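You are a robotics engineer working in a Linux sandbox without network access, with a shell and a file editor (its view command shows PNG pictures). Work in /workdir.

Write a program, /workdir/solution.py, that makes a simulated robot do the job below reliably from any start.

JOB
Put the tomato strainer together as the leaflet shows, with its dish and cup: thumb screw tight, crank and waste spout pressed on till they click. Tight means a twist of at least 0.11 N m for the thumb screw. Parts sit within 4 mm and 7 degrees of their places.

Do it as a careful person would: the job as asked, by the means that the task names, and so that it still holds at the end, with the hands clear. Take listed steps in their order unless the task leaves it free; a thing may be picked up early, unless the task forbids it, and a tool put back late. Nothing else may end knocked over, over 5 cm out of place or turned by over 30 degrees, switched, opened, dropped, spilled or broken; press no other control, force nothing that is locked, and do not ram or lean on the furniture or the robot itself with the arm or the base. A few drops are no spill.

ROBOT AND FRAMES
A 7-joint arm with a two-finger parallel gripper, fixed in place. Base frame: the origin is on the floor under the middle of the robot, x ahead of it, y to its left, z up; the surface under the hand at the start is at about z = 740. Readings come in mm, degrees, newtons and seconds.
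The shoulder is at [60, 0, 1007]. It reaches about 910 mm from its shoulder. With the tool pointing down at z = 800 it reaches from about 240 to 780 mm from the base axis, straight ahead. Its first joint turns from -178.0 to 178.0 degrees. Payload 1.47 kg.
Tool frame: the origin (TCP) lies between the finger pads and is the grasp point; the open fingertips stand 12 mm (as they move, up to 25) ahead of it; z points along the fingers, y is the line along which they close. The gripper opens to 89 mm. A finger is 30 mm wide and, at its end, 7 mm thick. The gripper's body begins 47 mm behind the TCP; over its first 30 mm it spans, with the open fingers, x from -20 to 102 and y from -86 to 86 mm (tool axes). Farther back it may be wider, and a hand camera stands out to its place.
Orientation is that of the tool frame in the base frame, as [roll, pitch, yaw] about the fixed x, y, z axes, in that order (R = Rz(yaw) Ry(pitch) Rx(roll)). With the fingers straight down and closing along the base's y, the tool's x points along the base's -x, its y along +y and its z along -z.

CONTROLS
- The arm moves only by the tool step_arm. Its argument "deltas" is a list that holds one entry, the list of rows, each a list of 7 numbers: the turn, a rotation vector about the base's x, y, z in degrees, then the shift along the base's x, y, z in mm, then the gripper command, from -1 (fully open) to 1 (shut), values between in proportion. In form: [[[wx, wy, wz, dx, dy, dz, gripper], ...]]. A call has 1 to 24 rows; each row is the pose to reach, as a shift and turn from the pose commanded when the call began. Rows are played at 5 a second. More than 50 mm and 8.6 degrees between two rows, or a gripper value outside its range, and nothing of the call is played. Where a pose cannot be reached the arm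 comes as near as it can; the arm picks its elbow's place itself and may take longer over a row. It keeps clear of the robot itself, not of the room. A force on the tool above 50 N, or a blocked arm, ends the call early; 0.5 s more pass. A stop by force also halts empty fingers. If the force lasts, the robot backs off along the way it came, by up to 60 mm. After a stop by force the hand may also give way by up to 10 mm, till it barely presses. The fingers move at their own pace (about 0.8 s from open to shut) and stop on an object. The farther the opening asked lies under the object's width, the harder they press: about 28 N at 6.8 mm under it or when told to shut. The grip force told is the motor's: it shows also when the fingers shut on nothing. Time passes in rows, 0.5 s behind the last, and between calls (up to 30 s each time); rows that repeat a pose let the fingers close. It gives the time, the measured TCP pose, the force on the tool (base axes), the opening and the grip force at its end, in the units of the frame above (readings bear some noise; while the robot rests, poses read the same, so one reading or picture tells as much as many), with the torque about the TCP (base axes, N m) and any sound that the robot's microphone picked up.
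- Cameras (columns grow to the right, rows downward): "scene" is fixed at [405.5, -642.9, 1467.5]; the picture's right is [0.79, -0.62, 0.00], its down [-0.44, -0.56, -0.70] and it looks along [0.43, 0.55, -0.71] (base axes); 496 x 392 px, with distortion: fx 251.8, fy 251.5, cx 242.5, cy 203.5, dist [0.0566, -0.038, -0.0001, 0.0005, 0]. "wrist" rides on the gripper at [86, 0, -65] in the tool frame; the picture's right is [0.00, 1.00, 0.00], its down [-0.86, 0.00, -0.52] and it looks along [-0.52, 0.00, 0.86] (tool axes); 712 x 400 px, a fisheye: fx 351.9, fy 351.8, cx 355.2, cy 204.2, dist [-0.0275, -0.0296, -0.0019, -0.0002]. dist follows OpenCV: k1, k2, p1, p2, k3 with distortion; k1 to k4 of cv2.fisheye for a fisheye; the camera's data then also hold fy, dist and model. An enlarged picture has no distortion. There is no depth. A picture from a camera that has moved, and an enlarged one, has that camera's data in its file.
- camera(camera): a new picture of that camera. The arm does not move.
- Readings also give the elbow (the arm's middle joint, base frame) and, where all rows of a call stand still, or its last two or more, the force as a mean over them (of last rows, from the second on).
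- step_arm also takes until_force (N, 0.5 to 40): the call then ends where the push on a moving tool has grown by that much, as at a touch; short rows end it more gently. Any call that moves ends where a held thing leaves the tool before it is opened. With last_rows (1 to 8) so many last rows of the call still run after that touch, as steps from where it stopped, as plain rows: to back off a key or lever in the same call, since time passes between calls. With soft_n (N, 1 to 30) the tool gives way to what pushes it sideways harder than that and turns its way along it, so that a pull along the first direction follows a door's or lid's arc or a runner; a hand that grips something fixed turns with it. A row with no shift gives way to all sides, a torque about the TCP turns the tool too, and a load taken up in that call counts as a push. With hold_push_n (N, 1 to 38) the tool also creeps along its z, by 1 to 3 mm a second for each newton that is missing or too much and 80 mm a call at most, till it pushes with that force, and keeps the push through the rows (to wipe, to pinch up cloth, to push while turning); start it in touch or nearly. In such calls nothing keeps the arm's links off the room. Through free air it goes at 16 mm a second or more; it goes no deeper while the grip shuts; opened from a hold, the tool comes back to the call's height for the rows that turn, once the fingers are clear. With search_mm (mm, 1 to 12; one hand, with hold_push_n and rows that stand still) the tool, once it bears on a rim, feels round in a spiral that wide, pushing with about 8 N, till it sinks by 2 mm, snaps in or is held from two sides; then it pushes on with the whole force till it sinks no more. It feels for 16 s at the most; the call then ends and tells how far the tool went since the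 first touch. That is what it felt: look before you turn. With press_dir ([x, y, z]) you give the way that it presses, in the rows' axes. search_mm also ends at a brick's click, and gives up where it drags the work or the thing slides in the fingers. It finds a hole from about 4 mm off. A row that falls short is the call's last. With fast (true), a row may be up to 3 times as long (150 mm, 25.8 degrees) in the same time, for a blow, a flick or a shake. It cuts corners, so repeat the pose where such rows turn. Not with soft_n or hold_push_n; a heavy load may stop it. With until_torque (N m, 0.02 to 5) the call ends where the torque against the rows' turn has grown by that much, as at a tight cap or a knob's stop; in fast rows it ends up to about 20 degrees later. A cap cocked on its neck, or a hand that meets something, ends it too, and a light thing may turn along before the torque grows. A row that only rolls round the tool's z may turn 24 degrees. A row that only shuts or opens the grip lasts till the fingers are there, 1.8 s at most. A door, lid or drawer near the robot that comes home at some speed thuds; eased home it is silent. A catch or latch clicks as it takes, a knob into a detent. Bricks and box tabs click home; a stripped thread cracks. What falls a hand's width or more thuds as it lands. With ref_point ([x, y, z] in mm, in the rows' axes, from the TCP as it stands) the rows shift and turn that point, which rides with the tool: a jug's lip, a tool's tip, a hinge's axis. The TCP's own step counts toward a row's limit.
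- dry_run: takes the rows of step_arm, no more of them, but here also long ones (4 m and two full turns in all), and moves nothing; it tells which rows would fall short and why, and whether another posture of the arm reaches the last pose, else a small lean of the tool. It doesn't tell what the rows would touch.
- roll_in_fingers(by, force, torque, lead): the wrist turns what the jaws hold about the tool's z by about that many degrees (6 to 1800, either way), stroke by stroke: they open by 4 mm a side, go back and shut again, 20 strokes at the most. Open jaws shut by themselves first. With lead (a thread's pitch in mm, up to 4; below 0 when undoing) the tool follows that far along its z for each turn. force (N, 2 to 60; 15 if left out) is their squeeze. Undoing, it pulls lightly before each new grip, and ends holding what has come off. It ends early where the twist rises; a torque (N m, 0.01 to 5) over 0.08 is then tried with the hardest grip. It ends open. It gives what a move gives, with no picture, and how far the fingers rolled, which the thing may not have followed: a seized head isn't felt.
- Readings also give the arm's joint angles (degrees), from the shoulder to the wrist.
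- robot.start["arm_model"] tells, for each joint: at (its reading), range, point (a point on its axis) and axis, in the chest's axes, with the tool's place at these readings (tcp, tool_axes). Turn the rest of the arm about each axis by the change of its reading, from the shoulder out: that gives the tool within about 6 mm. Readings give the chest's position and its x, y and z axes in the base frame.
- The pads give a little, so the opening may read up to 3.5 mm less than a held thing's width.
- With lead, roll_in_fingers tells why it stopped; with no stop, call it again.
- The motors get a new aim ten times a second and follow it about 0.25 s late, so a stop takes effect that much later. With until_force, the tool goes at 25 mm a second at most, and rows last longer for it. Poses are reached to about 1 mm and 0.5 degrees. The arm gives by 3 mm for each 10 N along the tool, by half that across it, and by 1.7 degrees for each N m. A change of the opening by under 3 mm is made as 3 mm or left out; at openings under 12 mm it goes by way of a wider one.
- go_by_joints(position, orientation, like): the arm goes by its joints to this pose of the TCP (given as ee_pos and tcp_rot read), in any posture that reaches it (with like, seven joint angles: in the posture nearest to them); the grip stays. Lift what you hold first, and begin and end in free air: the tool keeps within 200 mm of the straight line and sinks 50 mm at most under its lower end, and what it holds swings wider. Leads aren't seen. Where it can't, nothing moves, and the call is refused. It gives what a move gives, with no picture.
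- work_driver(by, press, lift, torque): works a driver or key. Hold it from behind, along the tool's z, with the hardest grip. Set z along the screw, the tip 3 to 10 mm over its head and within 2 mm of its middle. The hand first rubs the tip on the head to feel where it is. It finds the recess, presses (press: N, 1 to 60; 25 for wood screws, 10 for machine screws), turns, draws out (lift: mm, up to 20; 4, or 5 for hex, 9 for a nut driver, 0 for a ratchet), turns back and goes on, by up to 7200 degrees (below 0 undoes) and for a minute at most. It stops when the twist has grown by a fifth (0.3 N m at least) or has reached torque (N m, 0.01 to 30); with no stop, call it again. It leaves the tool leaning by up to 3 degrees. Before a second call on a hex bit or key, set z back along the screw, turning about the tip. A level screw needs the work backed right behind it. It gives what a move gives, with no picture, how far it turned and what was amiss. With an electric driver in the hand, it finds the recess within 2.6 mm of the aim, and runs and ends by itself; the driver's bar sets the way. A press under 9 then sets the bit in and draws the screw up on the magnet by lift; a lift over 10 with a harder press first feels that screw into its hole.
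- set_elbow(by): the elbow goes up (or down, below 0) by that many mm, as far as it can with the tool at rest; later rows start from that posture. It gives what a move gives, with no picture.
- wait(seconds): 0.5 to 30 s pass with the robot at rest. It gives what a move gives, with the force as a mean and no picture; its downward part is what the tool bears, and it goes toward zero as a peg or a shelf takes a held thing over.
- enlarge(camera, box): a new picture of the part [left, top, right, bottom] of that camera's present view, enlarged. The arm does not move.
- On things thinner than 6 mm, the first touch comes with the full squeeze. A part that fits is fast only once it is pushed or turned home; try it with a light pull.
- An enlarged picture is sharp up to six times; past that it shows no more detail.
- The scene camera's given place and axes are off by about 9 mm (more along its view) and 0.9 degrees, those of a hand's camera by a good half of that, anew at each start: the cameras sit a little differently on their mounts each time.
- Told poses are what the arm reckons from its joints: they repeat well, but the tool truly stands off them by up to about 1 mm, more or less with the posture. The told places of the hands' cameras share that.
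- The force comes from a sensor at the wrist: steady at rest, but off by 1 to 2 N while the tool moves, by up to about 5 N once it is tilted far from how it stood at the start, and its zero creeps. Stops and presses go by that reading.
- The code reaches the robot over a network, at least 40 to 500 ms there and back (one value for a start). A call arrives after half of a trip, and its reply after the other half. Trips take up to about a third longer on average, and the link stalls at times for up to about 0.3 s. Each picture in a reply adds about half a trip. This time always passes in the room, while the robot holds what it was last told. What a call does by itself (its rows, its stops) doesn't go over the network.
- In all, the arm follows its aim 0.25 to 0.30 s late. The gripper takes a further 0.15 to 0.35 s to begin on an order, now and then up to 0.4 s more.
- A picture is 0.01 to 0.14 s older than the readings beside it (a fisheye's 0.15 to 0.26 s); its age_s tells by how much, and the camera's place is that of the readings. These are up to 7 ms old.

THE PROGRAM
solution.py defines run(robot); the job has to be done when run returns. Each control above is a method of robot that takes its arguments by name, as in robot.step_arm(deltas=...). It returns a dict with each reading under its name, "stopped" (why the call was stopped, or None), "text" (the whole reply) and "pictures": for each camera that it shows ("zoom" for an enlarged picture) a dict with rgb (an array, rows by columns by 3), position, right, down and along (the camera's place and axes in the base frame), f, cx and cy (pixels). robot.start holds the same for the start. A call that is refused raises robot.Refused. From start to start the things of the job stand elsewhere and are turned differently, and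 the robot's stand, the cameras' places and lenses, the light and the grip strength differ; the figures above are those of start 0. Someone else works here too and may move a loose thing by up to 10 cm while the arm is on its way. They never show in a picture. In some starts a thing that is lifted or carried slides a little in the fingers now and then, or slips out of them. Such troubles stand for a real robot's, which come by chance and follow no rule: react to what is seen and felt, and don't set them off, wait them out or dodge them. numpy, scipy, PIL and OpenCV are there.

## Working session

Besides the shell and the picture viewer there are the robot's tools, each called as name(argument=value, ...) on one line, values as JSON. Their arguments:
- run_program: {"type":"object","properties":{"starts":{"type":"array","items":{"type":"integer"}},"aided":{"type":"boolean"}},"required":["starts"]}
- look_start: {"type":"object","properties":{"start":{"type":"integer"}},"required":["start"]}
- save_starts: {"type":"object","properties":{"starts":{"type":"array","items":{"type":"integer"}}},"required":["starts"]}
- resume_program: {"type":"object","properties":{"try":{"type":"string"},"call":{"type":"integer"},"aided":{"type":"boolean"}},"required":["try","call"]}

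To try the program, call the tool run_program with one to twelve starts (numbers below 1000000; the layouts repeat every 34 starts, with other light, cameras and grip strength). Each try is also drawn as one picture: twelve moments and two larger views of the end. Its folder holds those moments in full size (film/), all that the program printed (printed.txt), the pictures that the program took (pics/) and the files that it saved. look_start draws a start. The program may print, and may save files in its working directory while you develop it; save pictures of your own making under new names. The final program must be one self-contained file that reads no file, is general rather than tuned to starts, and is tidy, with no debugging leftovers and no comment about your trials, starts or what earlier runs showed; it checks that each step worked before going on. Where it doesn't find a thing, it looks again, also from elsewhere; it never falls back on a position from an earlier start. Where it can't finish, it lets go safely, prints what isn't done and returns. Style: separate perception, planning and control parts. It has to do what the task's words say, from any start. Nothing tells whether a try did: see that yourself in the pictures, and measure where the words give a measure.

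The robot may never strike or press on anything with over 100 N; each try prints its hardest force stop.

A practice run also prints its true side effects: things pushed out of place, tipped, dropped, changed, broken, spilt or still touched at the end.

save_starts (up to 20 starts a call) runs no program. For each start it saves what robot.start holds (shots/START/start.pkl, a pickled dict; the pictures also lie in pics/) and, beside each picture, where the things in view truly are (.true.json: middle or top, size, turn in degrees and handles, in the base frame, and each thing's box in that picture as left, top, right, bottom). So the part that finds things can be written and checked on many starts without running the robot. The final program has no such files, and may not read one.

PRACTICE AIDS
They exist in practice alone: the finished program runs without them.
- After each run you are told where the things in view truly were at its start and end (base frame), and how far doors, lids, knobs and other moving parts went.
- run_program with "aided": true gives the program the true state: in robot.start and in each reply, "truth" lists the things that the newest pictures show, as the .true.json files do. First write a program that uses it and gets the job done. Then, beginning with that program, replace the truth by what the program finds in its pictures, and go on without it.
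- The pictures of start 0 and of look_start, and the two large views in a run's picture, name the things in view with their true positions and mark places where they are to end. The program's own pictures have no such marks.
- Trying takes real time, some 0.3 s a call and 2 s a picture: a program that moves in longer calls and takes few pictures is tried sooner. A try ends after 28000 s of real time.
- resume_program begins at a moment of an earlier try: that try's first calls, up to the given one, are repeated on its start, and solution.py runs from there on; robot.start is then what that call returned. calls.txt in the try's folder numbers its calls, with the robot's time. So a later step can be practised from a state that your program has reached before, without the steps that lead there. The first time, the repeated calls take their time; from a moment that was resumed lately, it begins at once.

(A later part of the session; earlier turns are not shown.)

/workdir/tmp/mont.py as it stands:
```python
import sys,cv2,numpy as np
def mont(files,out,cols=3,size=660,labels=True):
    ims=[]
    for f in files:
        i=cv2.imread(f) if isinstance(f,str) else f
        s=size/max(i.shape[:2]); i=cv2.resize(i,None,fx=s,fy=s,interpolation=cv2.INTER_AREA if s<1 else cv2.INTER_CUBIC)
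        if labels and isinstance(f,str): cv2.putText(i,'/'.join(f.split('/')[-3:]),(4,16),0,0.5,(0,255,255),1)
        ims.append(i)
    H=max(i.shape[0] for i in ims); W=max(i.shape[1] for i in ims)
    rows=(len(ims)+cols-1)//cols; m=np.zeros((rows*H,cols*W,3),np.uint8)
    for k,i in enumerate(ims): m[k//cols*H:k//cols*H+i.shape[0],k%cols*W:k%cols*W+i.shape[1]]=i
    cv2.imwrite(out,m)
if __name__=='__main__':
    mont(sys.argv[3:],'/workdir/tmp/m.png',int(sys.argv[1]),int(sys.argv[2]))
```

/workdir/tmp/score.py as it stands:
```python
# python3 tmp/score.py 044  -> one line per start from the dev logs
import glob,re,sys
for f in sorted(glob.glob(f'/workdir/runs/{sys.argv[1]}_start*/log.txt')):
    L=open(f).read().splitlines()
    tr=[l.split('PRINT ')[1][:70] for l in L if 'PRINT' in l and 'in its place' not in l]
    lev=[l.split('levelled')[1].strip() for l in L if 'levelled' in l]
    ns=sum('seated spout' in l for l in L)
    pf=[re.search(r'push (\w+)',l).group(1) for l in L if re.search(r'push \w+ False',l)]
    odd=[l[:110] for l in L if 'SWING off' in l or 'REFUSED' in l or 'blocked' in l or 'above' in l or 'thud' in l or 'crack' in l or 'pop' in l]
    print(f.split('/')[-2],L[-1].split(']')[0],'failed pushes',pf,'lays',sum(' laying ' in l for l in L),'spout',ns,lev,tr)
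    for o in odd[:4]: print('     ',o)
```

run_program(starts=[204,205,206,207,208,209,210,211,212,213,214,215], aided=true)

```text
start 204: the program ran to its end; ended at 903 s after 400 calls; force stops 0; side effects: none; picture: runs/056_start204/film.png
truly, at the start (base frame, mm): pulp dish middle [632.0, -317.0, 761.0], turned -166.0 degrees; skins cup middle [684.0, -180.0, 766.0], turned 142.0 degrees; strainer auger middle [467.0, 24.0, 787.0], turned -84.0 degrees; strainer screen middle [488.0, -189.0, 786.0], turned -84.0 degrees; shaft bushing middle [451.0, 181.0, 786.0], turned -84.0 degrees; strainer hopper middle [690.0, 401.0, 784.0], turned 4.0 degrees; strainer plunger middle [647.0, 278.0, 804.0], turned 173.0 degrees; thumb screw middle [529.0, 582.0, 752.0], turned -28.0 degrees; strainer crank middle [482.0, 343.0, 751.0], turned -173.0 degrees; waste spout middle [500.0, -313.0, 786.0], turned -111.0 degrees; drying rest middle [476.0, -72.0, 763.0], turned -84.0 degrees
truly, at the end (base frame, mm): pulp dish middle [670.0, 45.0, 775.0], turned -90.0 degrees; skins cup middle [670.0, -42.0, 780.0], turned 90.0 degrees; strainer screen middle [670.0, 63.0, 844.0], turned 172.0 degrees; shaft bushing middle [670.0, 211.0, 844.0], turned 7.0 degrees; strainer hopper middle [669.0, 170.0, 923.0], turned -11.0 degrees; strainer plunger middle [670.0, 171.0, 941.0], turned 178.0 degrees; thumb screw middle [670.0, 107.0, 888.0], turned -71.0 degrees; strainer crank middle [670.0, 258.0, 810.0], turned 2.0 degrees; waste spout middle [670.0, -5.0, 843.0], turned 112.0 degrees; drying rest middle [476.0, -72.0, 763.0], turned -84.0 degrees
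The strainer is put together.

start 205: the program ran to its end; ended at 848 s after 393 calls; force stops 0; side effects: none; picture: runs/056_start205/film.png
truly, at the start (base frame, mm): pulp dish middle [576.0, -297.0, 761.0], turned 93.0 degrees; skins cup middle [706.0, -237.0, 766.0], turned 78.0 degrees; strainer auger middle [468.0, 41.0, 787.0], turned -91.0 degrees; strainer screen middle [464.0, -172.0, 786.0], turned -91.0 degrees; shaft bushing middle [470.0, 199.0, 786.0], turned -91.0 degrees; strainer hopper middle [847.0, 288.0, 784.0], turned -150.0 degrees; strainer plunger middle [650.0, 327.0, 804.0], turned -28.0 degrees; thumb screw middle [530.0, 590.0, 752.0], turned 23.0 degrees; strainer crank middle [487.0, 284.0, 751.0], turned -175.0 degrees; waste spout middle [462.0, -297.0, 786.0], turned -117.0 degrees; drying rest middle [466.0, -55.0, 763.0], turned -91.0 degrees
truly, at the end (base frame, mm): pulp dish middle [670.0, 45.0, 775.0], turned 90.0 degrees; skins cup middle [670.0, -43.0, 780.0], turned 10.0 degrees; strainer screen middle [670.0, 63.0, 844.0], turned 168.0 degrees; shaft bushing middle [670.0, 211.0, 844.0], turned 1.0 degrees; strainer hopper middle [671.0, 170.0, 923.0], turned -162.0 degrees; strainer plunger middle [670.0, 169.0, 941.0], turned -32.0 degrees; thumb screw middle [670.0, 107.0, 888.0], turned -88.0 degrees; strainer crank middle [670.0, 258.0, 810.0], turned 3.0 degrees; waste spout middle [671.0, -5.0, 844.0], turned 130.0 degrees; drying rest middle [466.0, -55.0, 763.0], turned -91.0 degrees
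Trouble with the screw: the screw is not where it was.
The strainer is put together.

start 206: the program ran to its end; ended at 778 s after 352 calls; force stops 0; side effects: none; picture: runs/056_start206/film.png
truly, at the start (base frame, mm): pulp dish middle [599.0, -318.0, 761.0], turned 87.0 degrees; skins cup middle [457.0, -328.0, 766.0], turned -38.0 degrees; strainer auger middle [475.0, 138.0, 787.0], turned -92.0 degrees; strainer screen middle [466.0, -75.0, 786.0], turned -92.0 degrees; shaft bushing middle [481.0, 296.0, 786.0], turned -92.0 degrees; strainer hopper middle [739.0, 200.0, 784.0], turned 38.0 degrees; strainer plunger middle [754.0, 434.0, 804.0], turned -58.0 degrees; thumb screw middle [687.0, 327.0, 752.0], turned -67.0 degrees; strainer crank middle [555.0, 432.0, 751.0], turned 179.0 degrees; waste spout middle [461.0, -200.0, 786.0], turned -119.0 degrees
truly, at the end (base frame, mm): pulp dish middle [620.0, 96.0, 775.0], turned 90.0 degrees; skins cup middle [620.0, 7.0, 780.0], turned -76.0 degrees; strainer screen middle [620.0, 113.0, 844.0], turned 168.0 degrees; shaft bushing middle [620.0, 261.0, 844.0], turned 121.0 degrees; strainer hopper middle [620.0, 220.0, 923.0], turned 67.0 degrees; strainer plunger middle [621.0, 220.0, 941.0], turned -111.0 degrees; thumb screw middle [620.0, 157.0, 888.0], turned -58.0 degrees; strainer crank middle [620.0, 308.0, 810.0], turned 162.0 degrees; waste spout middle [621.0, 45.0, 844.0], turned 118.0 degrees; drying rest middle [471.0, 42.0, 763.0], turned -92.0 degrees
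The strainer is put together.

start 207: the program ran to its end; ended at 953 s after 437 calls; force stops 0; side effects: none; picture: runs/056_start207/film.png
truly, at the start (base frame, mm): pulp dish middle [537.0, -316.0, 761.0], turned -171.0 degrees; skins cup middle [656.0, 27.0, 766.0], turned -140.0 degrees; strainer auger middle [362.0, 73.0, 787.0], turned -91.0 degrees; strainer screen middle [359.0, -140.0, 786.0], turned -91.0 degrees; shaft bushing middle [364.0, 231.0, 786.0], turned -91.0 degrees; strainer hopper middle [715.0, 408.0, 784.0], turned -155.0 degrees; strainer plunger middle [574.0, 368.0, 804.0], turned -11.0 degrees; thumb screw middle [534.0, 543.0, 752.0], turned -147.0 degrees; strainer crank middle [478.0, 346.0, 751.0], turned -165.0 degrees; waste spout middle [357.0, -265.0, 786.0], turned -117.0 degrees; drying rest middle [360.0, -23.0, 763.0], turned -91.0 degrees
truly, at the end (base frame, mm): pulp dish middle [521.0, 96.0, 775.0], turned 90.0 degrees; skins cup middle [520.0, 8.0, 780.0], turned 143.0 degrees; strainer screen middle [520.0, 113.0, 844.0], turned 1.0 degrees; shaft bushing middle [520.0, 261.0, 844.0], turned 158.0 degrees; strainer hopper middle [520.0, 220.0, 923.0], turned -167.0 degrees; strainer plunger middle [520.0, 220.0, 941.0], turned -48.0 degrees; thumb screw middle [520.0, 157.0, 888.0], turned -58.0 degrees; strainer crank middle [520.0, 308.0, 810.0], turned 1.0 degrees; waste spout middle [520.0, 45.0, 843.0], turned 3.0 degrees; drying rest middle [361.0, -23.0, 763.0], turned -91.0 degrees
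The strainer is put together.

start 208: the program ran to its end; ended at 786 s after 369 calls; force stops 0; side effects: none; picture: runs/056_start208/film.png
truly, at the start (base frame, mm): pulp dish middle [590.0, -169.0, 761.0], turned 41.0 degrees; skins cup middle [770.0, 188.0, 766.0], turned -144.0 degrees; strainer auger middle [453.0, 62.0, 787.0], turned -89.0 degrees; strainer screen middle [458.0, -152.0, 786.0], turned -89.0 degrees; shaft bushing middle [450.0, 220.0, 786.0], turned -89.0 degrees; strainer hopper middle [752.0, 476.0, 784.0], turned -121.0 degrees; strainer plunger middle [451.0, 639.0, 804.0], turned -140.0 degrees; thumb screw middle [583.0, 385.0, 752.0], turned 13.0 degrees; strainer crank middle [463.0, 337.0, 751.0], turned 166.0 degrees; waste spout middle [461.0, -277.0, 786.0], turned -115.0 degrees; drying rest middle [456.0, -34.0, 763.0], turned -89.0 degrees
truly, at the end (base frame, mm): pulp dish middle [619.0, 96.0, 775.0], turned 90.0 degrees; skins cup middle [620.0, 7.0, 780.0], turned 145.0 degrees; strainer screen middle [620.0, 113.0, 844.0], turned 172.0 degrees; shaft bushing middle [620.0, 261.0, 844.0], turned 174.0 degrees; strainer hopper middle [620.0, 219.0, 923.0], turned -160.0 degrees; strainer plunger middle [619.0, 219.0, 941.0], turned 176.0 degrees; thumb screw middle [620.0, 157.0, 888.0], turned -72.0 degrees; strainer crank middle [620.0, 308.0, 810.0], turned 0.0 degrees; waste spout middle [620.0, 45.0, 843.0], turned 130.0 degrees; drying rest middle [455.0, -34.0, 763.0], turned -89.0 degrees
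The strainer is put together.

start 209: the program ran to its end; ended at 996 s after 396 calls; force stops 0; side effects: none; picture: runs/056_start209/film.png
truly, at the start (base frame, mm): pulp dish middle [709.0, -252.0, 761.0], turned -30.0 degrees; skins cup middle [624.0, -59.0, 766.0], turned 152.0 degrees; strainer auger middle [477.0, 160.0, 787.0], turned -91.0 degrees; strainer screen middle [473.0, -54.0, 786.0], turned -91.0 degrees; shaft bushing middle [480.0, 318.0, 786.0], turned -91.0 degrees; strainer hopper middle [761.0, 419.0, 784.0], turned 100.0 degrees; strainer plunger middle [516.0, 456.0, 804.0], turned 168.0 degrees; thumb screw middle [628.0, 539.0, 752.0], turned 173.0 degrees; strainer crank middle [424.0, 422.0, 751.0], turned 161.0 degrees; waste spout middle [470.0, -179.0, 786.0], turned -118.0 degrees
truly, at the end (base frame, mm): pulp dish middle [621.0, 146.0, 775.0], turned -90.0 degrees; skins cup middle [620.0, 58.0, 780.0], turned -117.0 degrees; strainer screen middle [620.0, 163.0, 844.0], turned 171.0 degrees; shaft bushing middle [620.0, 311.0, 844.0], turned 1.0 degrees; strainer hopper middle [620.0, 270.0, 923.0], turned 127.0 degrees; strainer plunger middle [620.0, 270.0, 941.0], turned 145.0 degrees; thumb screw middle [620.0, 207.0, 888.0], turned -91.0 degrees; strainer crank middle [622.0, 358.0, 810.0], turned 179.0 degrees; waste spout middle [620.0, 95.0, 843.0], turned 139.0 degrees; drying rest middle [474.0, 64.0, 763.0], turned -91.0 degrees
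Trouble with the hopper: the hopper slipped out of the finge
The strainer is put together.

start 210: the program ran to its end; ended at 1017 s after 488 calls; force stops 0; side effects: none; picture: runs/056_start210/film.png
truly, at the start (base frame, mm): pulp dish middle [575.0, -250.0, 761.0], turned -116.0 degrees; skins cup middle [597.0, -386.0, 766.0], turned 85.0 degrees; strainer auger middle [425.0, 5.0, 787.0], turned -87.0 degrees; strainer screen middle [435.0, -208.0, 786.0], turned -87.0 degrees; shaft bushing middle [418.0, 163.0, 786.0], turned -87.0 degrees; strainer hopper middle [720.0, 319.0, 784.0], turned 116.0 degrees; strainer plunger middle [459.0, 578.0, 804.0], turned 50.0 degrees; thumb screw middle [531.0, 188.0, 752.0], turned 20.0 degrees; strainer crank middle [561.0, 295.0, 751.0], turned 173.0 degrees; waste spout middle [441.0, -333.0, 786.0], turned -114.0 degrees; drying rest middle [430.0, -91.0, 763.0], turned -87.0 degrees
truly, at the end (base frame, mm): pulp dish middle [620.0, -4.0, 775.0], turned -90.0 degrees; skins cup middle [620.0, -92.0, 780.0], turned 47.0 degrees; strainer screen middle [620.0, 13.0, 844.0], turned 169.0 degrees; shaft bushing middle [620.0, 162.0, 844.0], turned 2.0 degrees; strainer hopper middle [620.0, 120.0, 923.0], turned -101.0 degrees; strainer plunger middle [620.0, 120.0, 941.0], turned -142.0 degrees; thumb screw middle [620.0, 57.0, 888.0], turned -72.0 degrees; strainer crank middle [620.0, 208.0, 810.0], turned 2.0 degrees; waste spout middle [621.0, -55.0, 843.0], turned 113.0 degrees; drying rest middle [430.0, -91.0, 763.0], turned -87.0 degrees
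Trouble with the hopper: the hopper slipped out of the finge
Trouble with the hopper: the hopper is not where it was.
Trouble with the plunger: the plunger slipped out of the fin
The strainer is put together.

start 211: the program ran to its end; ended at 868 s after 381 calls; force stops 0; side effects: none; picture: runs/056_start211/film.png
truly, at the start (base frame, mm): pulp dish middle [647.0, -261.0, 761.0], turned -136.0 degrees; skins cup middle [527.0, -444.0, 766.0], turned 66.0 degrees; strainer auger middle [480.0, -1.0, 787.0], turned -89.0 degrees; strainer screen middle [483.0, -214.0, 786.0], turned -89.0 degrees; shaft bushing middle [478.0, 157.0, 786.0], turned -90.0 degrees; strainer hopper middle [764.0, 126.0, 784.0], turned 18.0 degrees; strainer plunger middle [666.0, 270.0, 804.0], turned -69.0 degrees; thumb screw middle [646.0, 412.0, 752.0], turned -148.0 degrees; strainer crank middle [489.0, 292.0, 751.0], turned 161.0 degrees; waste spout middle [484.0, -339.0, 786.0], turned -116.0 degrees; drying rest middle [481.0, -97.0, 763.0], turned -89.0 degrees
truly, at the end (base frame, mm): pulp dish middle [669.0, -5.0, 775.0], turned -90.0 degrees; skins cup middle [670.0, -92.0, 780.0], turned 50.0 degrees; strainer screen middle [670.0, 13.0, 844.0], turned 130.0 degrees; shaft bushing middle [670.0, 161.0, 844.0], turned 0.0 degrees; strainer hopper middle [670.0, 120.0, 923.0], turned 57.0 degrees; strainer plunger middle [670.0, 120.0, 941.0], turned -91.0 degrees; thumb screw middle [670.0, 57.0, 888.0], turned -107.0 degrees; strainer crank middle [671.0, 208.0, 810.0], turned 179.0 degrees; waste spout middle [670.0, -55.0, 844.0], turned 2.0 degrees; drying rest middle [482.0, -97.0, 763.0], turned -89.0 degrees
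The strainer is put together.

start 212: the program ran to its end; ended at 870 s after 373 calls; force stops 0; side effects: none; picture: runs/056_start212/film.png
truly, at the start (base frame, mm): pulp dish middle [654.0, -94.0, 761.0], turned 39.0 degrees; skins cup middle [727.0, 122.0, 766.0], turned -71.0 degrees; strainer auger middle [484.0, 165.0, 787.0], turned -88.0 degrees; strainer screen middle [491.0, -48.0, 786.0], turned -88.0 degrees; shaft bushing middle [479.0, 323.0, 786.0], turned -88.0 degrees; strainer hopper middle [762.0, 413.0, 784.0], turned 93.0 degrees; strainer plunger middle [642.0, 470.0, 804.0], turned 180.0 degrees; thumb screw middle [562.0, 648.0, 752.0], turned 144.0 degrees; strainer crank middle [466.0, 425.0, 751.0], turned 170.0 degrees; waste spout middle [496.0, -173.0, 786.0], turned -114.0 degrees
truly, at the end (base frame, mm): pulp dish middle [621.0, 145.0, 775.0], turned -90.0 degrees; skins cup middle [621.0, 57.0, 780.0], turned 13.0 degrees; strainer screen middle [620.0, 163.0, 844.0], turned 121.0 degrees; shaft bushing middle [620.0, 311.0, 844.0], turned 1.0 degrees; strainer hopper middle [621.0, 270.0, 923.0], turned 16.0 degrees; strainer plunger middle [621.0, 270.0, 941.0], turned 170.0 degrees; thumb screw middle [620.0, 207.0, 888.0], turned -73.0 degrees; strainer crank middle [621.0, 358.0, 810.0], turned 176.0 degrees; waste spout middle [620.0, 95.0, 844.0], turned 33.0 degrees; drying rest middle [487.0, 69.0, 763.0], turned -88.0 degrees
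The strainer is put together.

start 213: the program ran to its end; ended at 893 s after 387 calls; force stops 0; side effects: none; picture: runs/056_start213/film.png
truly, at the start (base frame, mm): pulp dish middle [570.0, -246.0, 761.0], turned -171.0 degrees; skins cup middle [566.0, -94.0, 766.0], turned 97.0 degrees; strainer auger middle [387.0, 48.0, 787.0], turned -94.0 degrees; strainer screen middle [371.0, -165.0, 786.0], turned -94.0 degrees; shaft bushing middle [399.0, 205.0, 786.0], turned -95.0 degrees; strainer hopper middle [673.0, 246.0, 784.0], turned 113.0 degrees; strainer plunger middle [525.0, 551.0, 804.0], turned -85.0 degrees; thumb screw middle [551.0, 451.0, 752.0], turned -69.0 degrees; strainer crank middle [508.0, 359.0, 751.0], turned 149.0 degrees; waste spout middle [362.0, -290.0, 786.0], turned -121.0 degrees
truly, at the end (base frame, mm): pulp dish middle [571.0, 96.0, 775.0], turned 90.0 degrees; skins cup middle [571.0, 8.0, 780.0], turned 168.0 degrees; strainer screen middle [570.0, 113.0, 844.0], turned 169.0 degrees; shaft bushing middle [570.0, 261.0, 844.0], turned 0.0 degrees; strainer hopper middle [570.0, 220.0, 923.0], turned 175.0 degrees; strainer plunger middle [569.0, 220.0, 941.0], turned -58.0 degrees; thumb screw middle [570.0, 157.0, 888.0], turned -176.0 degrees; strainer crank middle [569.0, 308.0, 810.0], turned 0.0 degrees; waste spout middle [570.0, 45.0, 844.0], turned 42.0 degrees; drying rest middle [380.0, -48.0, 763.0], turned -94.0 degrees
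Trouble with the hopper: the fingers missed the hopper.
The strainer is put together.

start 214: the program ran to its end; ended at 1641 s after 769 calls; force stops 0; side effects: none; picture: runs/056_start214/film.png
truly, at the start (base frame, mm): pulp dish middle [485.0, -432.0, 761.0], turned 163.0 degrees; skins cup middle [507.0, -213.0, 766.0], turned 166.0 degrees; strainer auger middle [360.0, 25.0, 787.0], turned -88.0 degrees; strainer screen middle [367.0, -188.0, 786.0], turned -88.0 degrees; shaft bushing middle [354.0, 183.0, 786.0], turned -88.0 degrees; strainer hopper middle [694.0, 387.0, 784.0], turned -4.0 degrees; strainer plunger middle [569.0, 303.0, 804.0], turned 5.0 degrees; thumb screw middle [498.0, 562.0, 752.0], turned 89.0 degrees; strainer crank middle [393.0, 298.0, 751.0], turned -159.0 degrees; waste spout middle [371.0, -313.0, 786.0], turned -115.0 degrees; peg block middle [400.0, 422.0, 752.0], turned -90.0 degrees
truly, at the end (base frame, mm): pulp dish middle [570.0, -6.0, 775.0], turned 90.0 degrees; skins cup middle [571.0, -92.0, 780.0], turned 84.0 degrees; strainer auger middle [570.0, 78.0, 844.0], turned -180.0 degrees; strainer screen middle [570.0, 14.0, 843.0], turned 5.0 degrees; shaft bushing middle [570.0, 172.0, 843.0], turned -180.0 degrees; strainer hopper middle [694.0, 387.0, 784.0], turned -4.0 degrees; strainer plunger middle [569.0, 303.0, 804.0], turned 5.0 degrees; thumb screw middle [570.0, 57.0, 888.0], turned -75.0 degrees; strainer crank middle [746.0, 122.0, 751.0], turned -178.0 degrees; waste spout middle [370.0, -313.0, 786.0], turned -174.0 degrees; drying rest middle [362.0, -71.0, 763.0], turned -88.0 degrees
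Trouble with the bushing: the bushing slipped out of the fin
Trouble with the crank: the crank is not where it was.
Trouble with the crank: the crank slipped out of the fingers
Not done: crank, spout, hopper, plunger.

start 215: the program ran to its end; ended at 795 s after 365 calls; force stops 0; side effects: none; picture: runs/056_start215/film.png
truly, at the start (base frame, mm): pulp dish middle [639.0, -362.0, 761.0], turned 97.0 degrees; skins cup middle [565.0, -114.0, 766.0], turned 10.0 degrees; strainer auger middle [476.0, -25.0, 787.0], turned -93.0 degrees; strainer screen middle [467.0, -239.0, 786.0], turned -93.0 degrees; shaft bushing middle [484.0, 132.0, 786.0], turned -93.0 degrees; strainer hopper middle [805.0, 356.0, 784.0], turned -56.0 degrees; strainer plunger middle [559.0, 488.0, 804.0], turned -126.0 degrees; thumb screw middle [842.0, 141.0, 752.0], turned 80.0 degrees; strainer crank middle [522.0, 237.0, 751.0], turned -174.0 degrees; waste spout middle [461.0, -364.0, 786.0], turned -119.0 degrees; drying rest middle [472.0, -121.0, 763.0], turned -93.0 degrees
truly, at the end (base frame, mm): pulp dish middle [670.0, -4.0, 775.0], turned 90.0 degrees; skins cup middle [671.0, -93.0, 780.0], turned -34.0 degrees; strainer screen middle [670.0, 13.0, 844.0], turned 9.0 degrees; shaft bushing middle [670.0, 161.0, 844.0], turned 177.0 degrees; strainer hopper middle [670.0, 120.0, 923.0], turned -68.0 degrees; strainer plunger middle [671.0, 119.0, 941.0], turned -159.0 degrees; thumb screw middle [670.0, 57.0, 888.0], turned -143.0 degrees; strainer crank middle [670.0, 208.0, 810.0], turned 3.0 degrees; waste spout middle [670.0, -55.0, 843.0], turned 53.0 degrees; drying rest middle [473.0, -121.0, 763.0], turned -93.0 degrees
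The strainer is put together.
```

```bash
cd /workdir && python3 tmp/score.py 056 | cut -c1-150; awk '/STEP fit screen/,0' runs/056_start214/log.txt | grep -v "lying.*q=0.[012]\|carry\|SHORT\|TRUTH\|stand from\|grasp\|hidden\|took" | cut -c1-200 | head -120
```

```text
056_start204 [400 903s failed pushes [] lays 2 spout 2 ['True [ 0.9  0.3 -2.4]'] ['The strainer is put together.']
056_start205 [393 848s failed pushes [] lays 1 spout 2 ['True [ 0.7  1.  -1.7]'] ['Trouble with the screw: the screw is not where it was.', 'The strai
056_start206 [352 778s failed pushes ['dish', 'auger'] lays 0 spout 2 ['True [ 1.   0.4 -0.9]'] ['The strainer is put together.']
056_start207 [437 953s failed pushes ['dish', 'screen'] lays 2 spout 4 ['True [ 0.9  0.3 -1.5]'] ['The strainer is put together.']
056_start208 [369 786s failed pushes [] lays 0 spout 2 ['True [ 0.7  0.9 -2.3]'] ['The strainer is put together.']
      [177 449s]    SWING off [451. 243. 931.] lean 0>87 face 91 got [450. 242. 930.] lean 0>2 face 92 [ 59.   0. -2
056_start209 [396 995s failed pushes [] lays 3 spout 2 ['True [ 0.8 -0.3 -1.7]'] ['Trouble with the hopper: the hopper slipped out of the fingers.', '
056_start210 [488 1016s failed pushes ['auger'] lays 3 spout 2 ['True [ 0.9  0.4 -1.6]'] ['Trouble with the hopper: the hopper slipped out of the fing
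056_start211 [380 868s failed pushes [] lays 2 spout 2 ['True [ 0.9  0.  -0.7]'] ['The strainer is put together.']
      [223 565s] REFUSED go_by_joints it found no way there; nothing moved [ 623.  169. 1157.] [ 74.   7. -55.  91. 
056_start212 [373 869s failed pushes [] lays 2 spout 2 ['True [ 0.4  0.7 -1.7]'] ['The strainer is put together.']
056_start213 [387 892s failed pushes [] lays 1 spout 2 ['True [ 2.1  0.5 -0.7]'] ['Trouble with the hopper: the fingers missed the hopper.', 'The stra
056_start214 [762 1641s failed pushes ['crank', 'crank', 'crank', 'crank', 'crank', 'crank', 'crank', 'crank', 'crank', 'crank', 'crank', 'crank', 'cr
      [368 879s] REFUSED go_by_joints it found no way there; nothing moved [ 396.  167. 1130.] [ -5. -66.  48. 156. 
      [369 900s] REFUSED step_arm row 1 steps farther than a row can; nothing moved [] [] from [459. 148. 925.] [ -3
      [374 916s] REFUSED go_by_joints it found no way there; nothing moved [ 311.  473. 1049.] [-20. -61.  70. 134. 
      [375 939s] REFUSED go_by_joints it found no way there; nothing moved [ 313.  472. 1050.] [-20. -61.  70. 134. 
056_start215 [365 795s failed pushes ['hopper'] lays 1 spout 2 ['True [ 1.   0.1 -2.1]'] ['The strainer is put together.']
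[104 181s] STEP fit screen cpu 37
[109 190s]    lying screen q=0.83 moved [ 3.1 -0.6 -0.1] 0deg err [-0.1 -0.3  0.1] (true [367.0, -188.0, 786.0] -88.0/90)
[115 199s]    held screen q=0.84 gap 38.4 change [-0.   0.1  0.2  0.   0.2  0. ] err [0.4 0.3 0.4] (true [366.0, -189.0, 830.0] -72.0/89)
[122 208s]    held screen q=0.84 gap 38.4 change [ 0. -0. -0.  0.  0.  0.] err [-0.3  0.4  0.4] (true [571.0, -103.0, 844.0] -10.0/90)
[125 220s]   push screen True short by -0.2 [570.   8. 860.] lean 0>90 face -90 F [ 2.7 -9.2 -2.1] gap 38.4 j [ 11.  15. -11. 116.   4.  49.  88.]
[129 225s]    seated screen q=0.83 offsets [1.  0.2 2.5] in stand [ 51.    0.4 105.5] err [0.4 0.  0.5] (true [569.0, 14.0, 843.0] 116.0/92)
[135 234s]    seated screen q=0.91 offsets [1.1 0.8 2.7] in stand [ 51.1   0.3 106.3] err [ 0.4 -0.1  1.2] (true [569.0, 14.0, 843.0] 116.0/92)
[139 240s]    lying screen q=0.86 moved [ 0.3  0.2 -0.8] 0deg err [0.6 0.1 0.5] (true [569.0, 14.0, 843.0] 116.0/92)
[144 248s]    held screen q=0.88 gap 38.0 change [-0.2 -0.4  0.6 -0.   0.4 -1. ] err [ 0.2  0.2 -0.1] (true [570.0, 14.0, 843.0] 114.0/92)
[145 260s]   push screen True short by -0.0 [566.   8. 859.] lean 12>1 face -91 F [-1.2 -6.9  0.3] gap 38.0 j [  6.   9.  -5. 130.   1.  30.  91.]
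[154 276s]    seated screen q=0.88 offsets [1.1 0.1 2.1] in stand [ 51.1   0.1 105.4] err [ 0.  -0.1  0.7] (true [570.0, 14.0, 843.0] 15.0/92)
[154 276s] PRINT The screen is in its place.
[154 276s] STEP fit screw cpu 50
[159 286s]    lying screw q=0.81 moved [-2.  -1.5  0.3] 4deg err [-0.   0.   0.4] (true [498.0, 562.0, 752.0] 89.0/90)
[165 295s]    held screw q=0.77 gap 24.8 change [ 0.3  0.2 -0.2  0.   0.1 -0. ] err [-0.2  0.4 -0.1] (true [498.0, 562.0, 783.0] 2.0/90)
[174 311s]    held screw q=0.77 gap 24.8 change [-0.  -0.1  0.  -0.   0.1  0.1] err [-0.3  0.8  0.3] (true [571.0, 56.0, 939.0] -76.0/0)
[176 319s]   push screw True short by -0.3 [575.  40. 907.] lean 68>105 face -75 F [-1.7  0.   4.9] gap 24.8 j [ -8.  41. -15.  87.  59. 106.  39.]
[180 324s]    seated screw q=0.88 offsets [-0.   0.4  0.8] in stand [ 62.4   0.1 134.8] err [0.1 0.3 0.1] (true [570.0, 57.0, 894.0] -76.0/0)
[187 398s]    roll ['fingers rolled: 1060.0'] [570.4  57.1 924.4]
[188 460s]    roll ['fingers rolled: 900.0'] [570.8  57.2 922. ]
[189 502s]    roll_in_fingers the twist at the wrist rose to the torque asked for [] F [-0.1  0.2  0. ] gap 36.1
[189 502s]    roll ['fingers rolled: 207.0'] [570.2  57.3 921.1]
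[199 515s]    seated screw q=0.81 offsets [-6.1  0.7  0.4] in stand [ 63.8   0.4 128.7] err [ 0.3 -0.7  0.1] (true [570.0, 57.0, 888.0] -75.0/0)
[199 515s]   tighten True
[199 515s] PRINT The screw is in its place.
[199 515s] STEP fit bushing cpu 57
[204 524s]    lying bushing q=0.87 moved [-0.2 -1.2  0.3] 0deg err [-0.3  0.1  0.3] (true [355.0, 183.0, 786.0] 180.0/90)
[210 533s]    held bushing q=0.89 gap 29.9 change [ 0.1  0.1  0.6 -0.2 -0.1  0.1] err [0.1 0.1 0.3] (true [354.0, 183.0, 831.0] -160.0/90)
[212 537s]    step_arm stopped in row 5: the held thing left the tool; the commanded pose is now the measured one [] F [-0.4  0.5  0.1] gap 27.1
[213 538s] PRINT Trouble with the bushing: the bushing slipped out of the fingers.
[213 538s]  search bushing [563.6 198.5 885.5] 0
[232 564s]    lying bushing q=0.80 moved [ -0.4  -1.7 -27.7] 180deg err [-0.2  0.4 -6.2] (true [517.0, 348.0, 750.0] 83.0/180)
[232 564s]    lying bushing q=0.86 moved [  0.1   0.1 -28.2] 180deg err [-0.3  0.4 -6.7] (true [517.0, 348.0, 750.0] 83.0/180)
[232 564s]    lying bushing q=0.86 moved [-0.  -0.2 -7. ] 1deg err [-0.2  0.4 -6.5] (true [517.0, 348.0, 750.0] 83.0/180)
[232 564s]    lying bushing q=0.85 moved [-0.1 -0.1 -0.1] 1deg err [-0.3  0.5 -8.2] (true [517.0, 348.0, 750.0] 83.0/180)
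[232 564s]    lying bushing q=0.86 moved [  0.1   0.1 -28.2] 180deg err [-0.3  0.4 -6.7] (true [517.0, 348.0, 750.0] 83.0/180)
[232 564s]    lying bushing q=0.86 moved [-0.1 -0.1 -0. ] 3deg err [-0.3  0.5 -8.2] (true [517.0, 348.0, 750.0] 83.0/180)
[232 564s]    lying bushing q=0.80 moved [ -0.   -0.2 -27.8] 180deg err [-0.2  0.4 -6.2] (true [517.0, 348.0, 750.0] 83.0/180)
[232 564s]    lying bushing q=0.32 moved [0.3 0.2 0.6] 0deg err [ 2.5  1.9 -0.7] (true [517.0, 348.0, 750.0] 83.0/180)
[232 564s]    lying bushing q=0.37 moved [-0.1  0.6  1.3] 0deg err [-1.5  3.7 -0.7] (true [517.0, 348.0, 750.0] 83.0/180)
[232 564s]    anyhow bushing q=0.86 z [0.01, -0.0, 1.0] err [-0.3  0.4 -6.7] (true [517.0, 348.0, 750.0] 83.0/180)
[232 564s]    confirm bushing [517.2 350.1 761. ] True
[238 586s]    lying bushing q=0.80 moved [-0.3 -0.1 -0. ] 4deg err [-0.6  0.4 -6.7] (true [517.0, 348.0, 750.0] 83.0/180)
[244 598s]    held bushing q=0.86 gap 29.7 change [-2.7 -0.1 -0.2 -0.3  6.1 -0.3] err [ 0.5 -0.3 -8.8] (true [517.0, 348.0, 781.0] 83.0/180)
[244 598s]   laying bushing [511. 424. 768.] lean 36>-60 face 119
[248 625s]    step_arm stopped in row 13: force  [] F [0.5 0.5 0.6] gap 29.7
[250 628s] STEP keep screen cpu 88
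[252 629s]    seated screen q=0.00 offsets [1.1 0.1 2.1] in stand [ 51.1   0.1 105.4] err [ 0.  -0.1  0.7] (true [570.0, 14.0, 843.0] 14.0/92)
[256 637s]    seated screen q=0.85 offsets [1.  0.2 2.8] in stand [ 51.    0.1 105.4] err [ 0.1 -0.   0.1] (true [570.0, 14.0, 843.0] 14.0/92)
[261 645s]    lying bushing q=0.62 moved [-0.8 -2.9 -0.3] 2deg err [ 4.  -7.4  0.6] (true [521.0, 405.0, 755.0] -152.0/90)
[261 645s]    lying bushing q=0.62 moved [ 0.3 -0.5 -0.3] 0deg err [ 4.  -7.4  0.6] (true [521.0, 405.0, 755.0] -152.0/90)
[267 654s]    held bushing q=0.72 gap 29.7 change [-0.4  0.   0.2 -0.1 -0.1  0.1] err [ 3.9 -7.5 -0.4] (true [521.0, 405.0, 785.0] -152.0/90)
[274 676s]    held bushing q=0.71 gap 29.7 change [ 0. -0.  0. -0. -0. -0.] err [ 0.5 -8.6  0.2] (true [569.0, 218.0, 845.0] -180.0/90)
[276 698s]   push bushing True short by 0.1 [570. 179. 865.] lean 0>-101 face 90 F [ 1.7  5.7 -1.1] gap 30.8 j [ 23.  20.  -4. 109.   2.  51. -73.]
[280 703s]    seated bushing q=0.72 offsets [1.1 0.9 0.4] in stand [-32.1   0.1 103.9] err [ 0.1 -8.4  1.3] (true [570.0, 171.0, 843.0] -180.0/90)
[280 703s] PRINT The bushing is in its place.
[280 703s] STEP keep dish cpu 118
[282 704s]    seated dish q=0.90 offsets [-1.1  1.8  0.4] in stand [125.9  -0.1  12.9] err [-0.4  0.3 -0.7] (true [570.0, -6.0, 775.0] 90.0/0)
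[282 704s] STEP keep cup cpu 118
[284 706s]    seated cup q=0.97 offsets [-0.5  0.6  0.2] in stand [211.9   0.6  13.5] err [-0.8  0.2 -0.2] (true [571.0, -92.0, 780.0] 84.0/0)
[284 706s] STEP fit crank cpu 118
[289 714s] PRINT Trouble with the crank: the crank is not where it was.
[289 714s]  search crank [373.7 254.3 751. ] 0
[304 734s]    lying crank q=0.72 moved [ 0.1 -0.3 -0. ] 0deg err [-0.   0.5 -0. ] (true [470.0, 284.0, 751.0] -156.0/90)
[304 734s]    lying crank q=0.72 moved [-0.8  0.8 -0.1] 1deg err [-0.   0.5 -0.1] (true [470.0, 284.0, 751.0] -156.0/90)
[304 734s]    lying crank q=0.53 moved [ 0.4  0.4 -0.1] 0deg err [62.2 27.9 -0.1] (true [470.0, 284.0, 751.0] -156.0/90)
[304 734s]    lying crank q=0.72 moved [-0.7  0.7  0.4] 1deg err [ 0.   0.4 -0.2] (true [470.0, 284.0, 751.0] -156.0/90)
[304 734s]    lying crank q=0.72 moved [ 0.1 -0.3  1. ] 0deg err [-0.   0.5 -0.1] (true [470.0, 284.0, 751.0] -156.0/90)
[304 734s]    lying crank q=0.68 moved [-0.3  0.4  0.2] 1deg err [ 0.   0.4 -0.4] (true [470.0, 284.0, 751.0] -156.0/90)
[304 734s]    lying crank q=0.41 moved [ 0.3 -0.2 -0.4] 0deg err [61.6 28.4  6.3] (true [470.0, 284.0, 751.0] -156.0/90)
[304 734s]    anyhow crank q=0.74 z [-0.4, 0.92, 0.03] err [-0.   0.5 -0.1] (true [470.0, 284.0, 751.0] -156.0/90)
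[304 734s]    confirm crank [453.1 238.2 751. ] True
[310 761s]    lying crank q=0.96 moved [0.7 0.  0.7] 0deg err [0.6 0.5 0.3] (true [470.0, 284.0, 751.0] -156.0/90)
[316 770s]    held crank q=0.97 gap 6.9 change [-0.1  0.1 -0.2  0.1  0.4  0.5] err [0.4 0.7 0.1] (true [471.0, 283.0, 781.0] -156.0/89)
[325 787s]    held crank q=0.95 gap 6.9 change [ 0.1  0.1 -0.  -0.   0.1  0.1] err [0.6 0.2 0.1] (true [596.0, 236.0, 823.0] 180.0/90)
[326 792s]    step_arm stopped in row 21: force  [] F [ 0.1  0.8 -1.2] gap 6.9
[326 792s]   push crank False short by 7.8 [608. 195. 842.] lean 0>-130 face 0 F [ 0.1  0.8 -1.2] gap 6.9 j [-12.  36.  38.  98. -26.  56.  36.]
[330 795s]    held crank q=0.95 gap 6.9 change [ 0.  -0.  -0.  -0.1  0.1  0. ] err [0.2 0.3 0.7] (true [596.0, 236.0, 823.0] -180.0/90)
[331 800s]    step_arm stopped in row 21: force  [] F [-0.3  0.5 -0.7] gap 6.9
[331 800s]   push crank False short by 7.9 [608. 195. 842.] lean 0>-154 face 0 F [-0.3  0.5 -0.7] gap 6.9 j [-11.  35.  38.  98. -26.  55.  36.]
[335 804s]    held crank q=0.95 gap 6.9 change [ 0.  -0.   0.  -0.  -0.1  0. ] err [0.6 0.2 0.5] (true [596.0, 236.0, 823.0] -180.0/90)
[336 809s]    step_arm stopped in row 21: force  [] F [ 0.2  1.6 -1.1] gap 6.9
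[336 809s]   push crank False short by 7.6 [609. 195. 842.] lean 0>-10 face 0 F [ 0.2  1.6 -1.1] gap 6.9 j [-10.  35.  37.  97. -25.  56.  36.]
[340 813s]    held crank q=0.95 gap 6.9 change [ 0.  0.  0.  0. -0.  0.] err [ 0.1 -0.4 -0.3] (true [596.0, 236.0, 824.0] -180.0/90)
[341 818s]    step_arm stopped in row 22: force  [] F [ 0.1  1.1 -0.9] gap 6.9
[341 818s]   push crank False short by 8.0 [607. 195. 842.] lean 0>-83 face 0 F [ 0.1  1.1 -0.9] gap 6.9 j [-10.  35.  37.  98. -24.  56.  35.]
[345 822s]    held crank q=0.95 gap 6.9 change [ 0.  -0.  -0.  -0.1  0.  -0.1] err [ 0.6 -0.  -0.2] (true [595.0, 236.0, 824.0] -180.0/91)
[346 827s]    step_arm stopped in row 22: force  [] F [ 0.1  0.8 -0.9] gap 6.9
[346 827s]   push crank False short by 7.5 [608. 195. 841.] lean 0>157 face 0 F [ 0.1  0.8 -0.9] gap 6.9 j [-10.  35.  36.  98. -24.  55.  35.]
[350 830s]    held crank q=0.99 gap 6.9 change [-0.  -0.   1.6 -0.2 -2.4  0. ] err [0.2 0.5 0.1] (true [596.0, 236.0, 823.0] -180.0/90)
[351 839s]    step_arm stopped in row 22: force  [] F [ 0.1  1.1 -0.5] gap 6.9
[351 839s]   push crank False short by 7.4 [608. 195. 845.] lean 2>5 face 0 F [ 0.1  1.1 -0.5] gap 6.9 j [-10.  33.  36. 100. -24.  52.  36.]
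[353 841s]   laying crank [554. 460. 774.] lean 42>30 face 31
[358 858s]    step_arm stopped in row 11: force  [] F [0.  0.2 0.2] gap 6.9
[360 861s] STEP keep screen cpu 152
[364 868s]    seated screen q=0.88 offsets [2.  0.2 4. ] in stand [ 52.   -0.3 106. ] err [-0.1  0.1  0.5] (true [570.0, 13.0, 842.0] 13.0/93)
[364 868s] STEP keep bushing cpu 152
[366 869s]    seated bushing q=0.35 offsets [1.  0.9 0.1] in stand [-32.    0.6 104.1] err [ 0.7 -8.5 -0.5] (true [570.0, 171.0, 845.0] -179.0/91)
[368 879s]    NO ROUTE line 45 [458. 148. 925.] lean 65>-0 face -0 -> [473. 160. 872.] lean 65>-0 face -0 [28. 28.]
[368 879s] REFUSED go_by_joints it found no way there; nothing moved [ 396.  167. 1130.] [ -5. -66.  48. 156. 139.   1. -84.] from [458. 148. 925.] [ -35. -101.  100.  161.  128.   36.  -28.]
[369 900s] REFUSED step_arm row 1 steps farther than a row can; nothing moved [] [] from [459. 148. 925.] [ -35. -101.  100.  161.  128.   36.  -28.]
[369 900s]    NO ROUTE line 60 [459. 148. 925.] lean 65>-0 face 0 -> [473. 160. 872.] lean 65>-0 face -0 [28. 28.]
[372 913s]    seated bushing q=0.89 offsets [0.5 0.5 1. ] in stand [-31.5  -0.5 104.6] err [-0.3 -9.1  0.2] (true [570.0, 171.0, 845.0] -179.0/91)
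[374 916s] REFUSED go_by_joints it found no way there; nothing moved [ 311.  473. 1049.] [-20. -61.  70. 134.  94.  43. -23.] from [472. 159. 937.] [-40. -95.  95. 157. 126.  32. -34.]
[375 939s]    NO ROUTE line 45 [472. 159. 937.] lean 65>0 face -0 -> [559. 463. 829.] lean 0>165 face 30 [28. 28.]
[375 939s] REFUSED go_by_joints it found no way there; nothing moved [ 313.  472. 1050.] [-20. -61.  70. 134.  94.  43. -23.] from [472. 159. 937.] [-40. -95.  95. 157. 127.  32. -34.]
[376 955s] REFUSED step_arm row 1 steps farther than a row can; nothing moved [] [] from [462. 199. 949.] [ -36. -104.   92.  157.  122.   42.  -25.]
[376 955s]    NO ROUTE line 60 [462. 199. 949.] lean 64>5 face 3 -> [559. 463. 829.] lean 0>165 face 30 [28. 28.]
[376 955s] REFUSED go_by_joints it found no way there; nothing moved [ 237.  520. 1065.] [-16. -65.  68. 130.  92.  52. -15.] from [462. 199. 949.] [ -36. -104.   92.  157.  122.   42.  -25.]
[377 966s] REFUSED step_arm row 1 steps farther than a row can; nothing moved [] [] from [462. 199. 949.] [ -36. -104.   92.  157.  122.   42.  -25.]
[381 971s]    lying crank q=0.88 moved [ 0.7  0.9 -0.4] 0deg err [-0.  -0.  -0.2] (true [551.0, 476.0, 751.0] -150.0/90)
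[387 980s]    held crank q=0.97 gap 6.9 change [-0.1 -0.1  0.7  0.6 -0.2  0.8] err [-0.5  0.4 -0.5] (true [551.0, 476.0, 781.0] -150.0/90)
[387 980s]    NO ROUTE line 45 [559. 464. 798.] lean 1>179 face 30 -> [609. 221. 899.] lean 15>-178 face 1 [20. 22.]
[396 1025s]    held crank q=0.92 gap 6.9 change [-0.   0.1 -0.1  0.1 -0.   0.1] err [-0.5  0.8  0.6] (true [604.0, 235.0, 836.0] -180.0/91)
[397 1030s]    step_arm stopped in row 21: force  [] F [ 0.3  1.2 -0.7] gap 6.9
[397 1030s]   push crank False short by 8.3 [609. 195. 854.] lean 15>-178 face 1 F [ 0.3  1.2 -0.7] gap 6.9 j [16. 40.  4. 76.  2. 77. 18.]
[401 1034s]    held crank q=0.90 gap 6.9 change [ 0.   0.  -0.  -0.1  0.  -0.1] err [-0.   0.8  0.5] (true [603.0, 235.0, 836.0] -180.0/91)
[402 1039s]    step_arm stopped in row 21: force  [] F [-0.2  1.1 -0.8] gap 6.9
[402 1039s]   push crank False short by 8.6 [609. 195. 854.] lean 15>-178 face 1 F [-0.2  1.1 -0.8] gap 6.9 j [16. 40.  4. 76.  2. 77. 18.]
[406 1042s]    held crank q=0.91 gap 6.9 change [ 0.  0. -0. -0.  0. -0.] err [-0.3  0.6 -0.4] (true [603.0, 235.0, 837.0] -179.0/90)
```

```bash
cd /workdir && ls runs/056_start214/ | grep -i bushing | head -40; cat src/25_find.py | sed -n 150,302p; cd tmp; python3 mont.py 4 400 ../runs/056_start214/o0232_any*_bushing.jpg ../runs/056_start214/o0238_*bushing.jpg ../runs/056_start214/o0244_*bushing.jpg ../runs/056_start214/o0267_*bushing.jpg ../runs/056_start214/o0274_*bushing.jpg ../runs/056_start214/o0280_*bushing.jpg
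```

```text
d0204_lying_bushing.pkl
d0210_held_bushing.pkl
d0232_any_bushing.pkl
d0232_lying_bushing.pkl
d0238_lying_bushing.pkl
d0244_held_bushing.pkl
d0261_lying_bushing.pkl
d0267_held_bushing.pkl
d0274_held_bushing.pkl
d0280_seated_bushing.pkl
d0366_seated_bushing.pkl
d0372_seated_bushing.pkl
d0485_seated_bushing.pkl
d0489_seated_bushing.pkl
d0550_seated_bushing.pkl
d0554_seated_bushing.pkl
d0615_seated_bushing.pkl
d0618_seated_bushing.pkl
d0678_seated_bushing.pkl
d0681_seated_bushing.pkl
d0741_seated_bushing.pkl
d0744_seated_bushing.pkl
o0204_lying_bushing.jpg
o0210_held_bushing.jpg
o0232_any0_bushing.jpg
o0232_any1_bushing.jpg
o0232_any2_bushing.jpg
o0232_lying_bushing.jpg
o0238_lying_bushing.jpg
o0244_held_bushing.jpg
o0261_lying_bushing.jpg
o0267_held_bushing.jpg
o0274_held_bushing.jpg
o0280_seated_bushing.jpg
o0366_seated_bushing.jpg
o0372_seated_bushing.jpg
o0485_seated_bushing.jpg
o0489_seated_bushing.jpg
o0550_seated_bushing.jpg
o0554_seated_bushing.jpg
        return guesses + freed + self.tumbled(freed[0])

    def tumbled(self, T):
        """The likeliest poses at any tilt that have the thing's mark where T has it, or higher."""
        mark = apply(T, self.mark)
        spins = [rot(Z * spin) @ rot(X * flip) for spin in range(0, 360, 20) for flip in (0, 180)]
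        turns = [*(T[:3, :3] @ spins), *Rotation.random(250, 0).as_matrix()]
        poses = (pose(mark + Z * lift - R @ self.mark, R) for R in turns for lift in (0, 18, 40))
        rough = self.distinct(best_first((self.score(P), P) for P in poses), 12)
        return self.distinct(best_first(self.climb(P, free=True) for P in rough), 5)

    def distinct(self, scored, count):
        """The first few of some scored poses that are turned differently."""
        picked = []
        for _, T in scored:
            turns = [angle_between(T[:3, 2], P[:3, 2]) if self.shape.round else turn_between(T, P) for P in picked]
            if len(picked) < count and min(turns, default=180) > 18:
                picked.append(T)
        return picked


def best_first(scored):
    return sorted(scored, key=itemgetter(0), reverse=True)


# =============================================================================
# Perception: where a part is exactly
# =============================================================================

class Squeezed(Shape):
    """A soft thing, narrowed along a direction of the base frame."""

    def __init__(self, shape, direction, share):
        super().__init__(*shape.solids)
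        self.direction, self.share = direction, share

    def edges(self, T, eye, spacing):
        points, tangents = super().edges(T, eye, spacing)
        return points - (1 - self.share) * np.outer((points - T[:3, 3]) @ self.direction, self.direction), tangents


def sight(shape, guesses, views, spread, axes, enough):
    """The best agreement and pose of fits from each guess, narrow and then wide, up to one that is good enough."""
    best = 0.0, guesses[0]
    for guess, reaches in product(guesses, ((1.5, 1, 0.7, 0.5), (7, 3.5, 1.7, 0.8, 0.5))):
        T = fit_pose(shape, guess, views, spread, pose(apply(guess, shape.centre), axes), reaches)
        best = max(best, (agreement(shape, T, views), T), key=itemgetter(0))
        if best[0] > enough:
            break
    return best


def lookalikes(name, T):
    """Poses whose outlines can't be told from T's from afar."""
    if name == 'auger':
        return [T @ pose(axes=rot(Z * spin)) for spin in range(0, 360, 60)]
    if name in ('spout', 'bushing'):
        return [T, turned(T, T[:3, 0] * 180, apply(T, SHAPES[name].centre))]
    return [T]


def level_axes(T):
    return axes_from(Z, T[:3, 2] if abs(T[2, 2]) < 0.9 else X)


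def sight_lying(name, guess, views):
    """A part that rests on something, at the guess's height and tilt."""
    spread = (10, 10, 1.8, 0.9, 0.9, 10) if name == 'hopper' else (10, 10, 0.6, 30 if name == 'auger' else 0.5, 0.5, 10)
    return sight(SHAPES[name], lookalikes(name, guess), views, spread, level_axes(guess), enough=1)


def polished(fit, attempt, enough):
    """Tries for a better fit near the last one as long as that helps."""
    for _ in range(5):
        before = fit[0]
        if before < enough:
            fit = best_first([fit, attempt(fit[1])])[0]
        if fit[0] < before + 0.015:
            break
    return fit


def sight_anyhow(name, guesses, views):
    """A part that may lie in any way."""
    shape, spread = SHAPES[name], (10, 10, 8, 30 if name == 'auger' else 10, 10, 10)

    def attempt(T):
        axes, centre = level_axes(T), apply(T, shape.centre)
        nudged = [T] + [shifted(T, side * step) for step in (*axes.T * 6, T[:3, 2] * 14) for side in (1, -1)]
        nudged += [turned(T, side * 9 * axis, centre) for axis in axes.T[1:] for side in (1, -1)]
        return sight(shape, nudged, views, spread, axes, enough=0.8)

    best = 0.0, guesses[0]
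    for fit in best_first(sight_lying(name, T, views) for T in guesses)[:4]:
        if best[0] < 0.75:
            best = best_first([best, polished(fit, attempt, 0.8)])[0]
    return best


def sight_held(name, held, view):
    """A part in the fingers, where it may have slid.  Returns the agreement and its pose in the tool frame."""
    tool, shapes = view.tool, [SHAPES[name]]
    if name == 'bushing':
        shapes = [Squeezed(SHAPES[name], tool[:3, 1], share) for share in (0.92, 0.94, 0.96, 0.98)]
    spread = (4, 0.5, 4, 8 if name == 'auger' else 2, 7, 2)

    def best_of(T, pitches, shifts):
        guesses = [tool @ turned(pose((x, 0, z)), Y * pitch, (0, 0, 14)) @ inverse(tool) @ T
                   for pitch, x, z in product(pitches, shifts, shifts)]
        fits = [sight(shape, guesses, [view], spread, tool[:3, :3], enough=1) for shape in shapes]
        return max(fits, key=lambda fit: fit[0] - 0.03 * min(norm((fit[1] - T)[:3, 3]), 5))

    fit = best_of(tool @ held, (0,), (0,))
    if fit[0] < 0.7 or not is_near(fit[1], tool @ held, 1.2, 1.5):
        fit = best_first([(fit[0] + 0.025, fit[1]), best_of(tool @ held, (0, 7, -7, 14, -14), (0, 5, -5))])[0]
        if fit[0] < 0.65:
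            fit = best_first([fit, best_of(tool @ held, (23, -23, 35, -35, 50, -50), (0, 6, -6))])[0]
        fit = polished(fit, lambda T: best_of(T, (0, 3.5, -3.5), (0, 2.5, -2.5)), enough=1)
    return fit[0], inverse(tool) @ fit[1]


def sight_stand(guess, view):
    """The stand in one view, whose camera may sit well off its told place, most of all along its view."""
    rough, best = Search('stand', [view], {}).climb(guess)[1], (0.0, guess)
    for T in [guess] + [shifted(rough, view.camera[:3, 2] * depth) for depth in (0, 9, -9, 18, -18)]:
        if best[0] < 0.78:
            T = fit_pose(STAND, T, [view], (6, 6, 6, 1, 1, 2), reaches=(6, 4, 2, 1))
            best = best_first([best, (agreement(STAND, T, [view]), T)])[0]
    return best


def sight_stand_and_mount(stand, mount, views):
    """The stand, and the camera's seat on the hand.  Views that agree badly at first join in a later round."""
    for _ in range(3):
        fits = [(*sight_stand(stand, view), view) for view in views]
        least = 0.75 * max(fit[0] for fit in fits)
        seen, good = zip(*((T, view) for quality, T, view in fits if quality >= least))
        stand, mount = fit_stand_and_mount(seen, mount, good)
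        for view in views:
            view.camera = view.tool @ mount
    return np.median([agreement(STAND, stand, [view]) for view in views]), stand, mount


def sight_seated(name, guess, views):
    """A part in its seat, which leaves it little play but along and about its own z."""
    sideways = 3 if name in ('dish', 'cup', 'plunger') else 1.2
    guesses = [guess @ pose((0, 0, along)) for along in (0, 4, -4, 9, -9)]
    if name == 'crank':
        guesses = [guess @ pose(axes=rot(Z * spin)) for spin in (0, 8, -8, 18, -18, 35, -35, 60, -60, 90, -90)]
    spread = (12, 12, 3, 2, 2, 12) if name == 'crank' else (sideways, sideways, 4, 2, 2, 12)
    return sight(SHAPES[name], guesses, views, spread, guess[:3, :3], enough=0.85)
```

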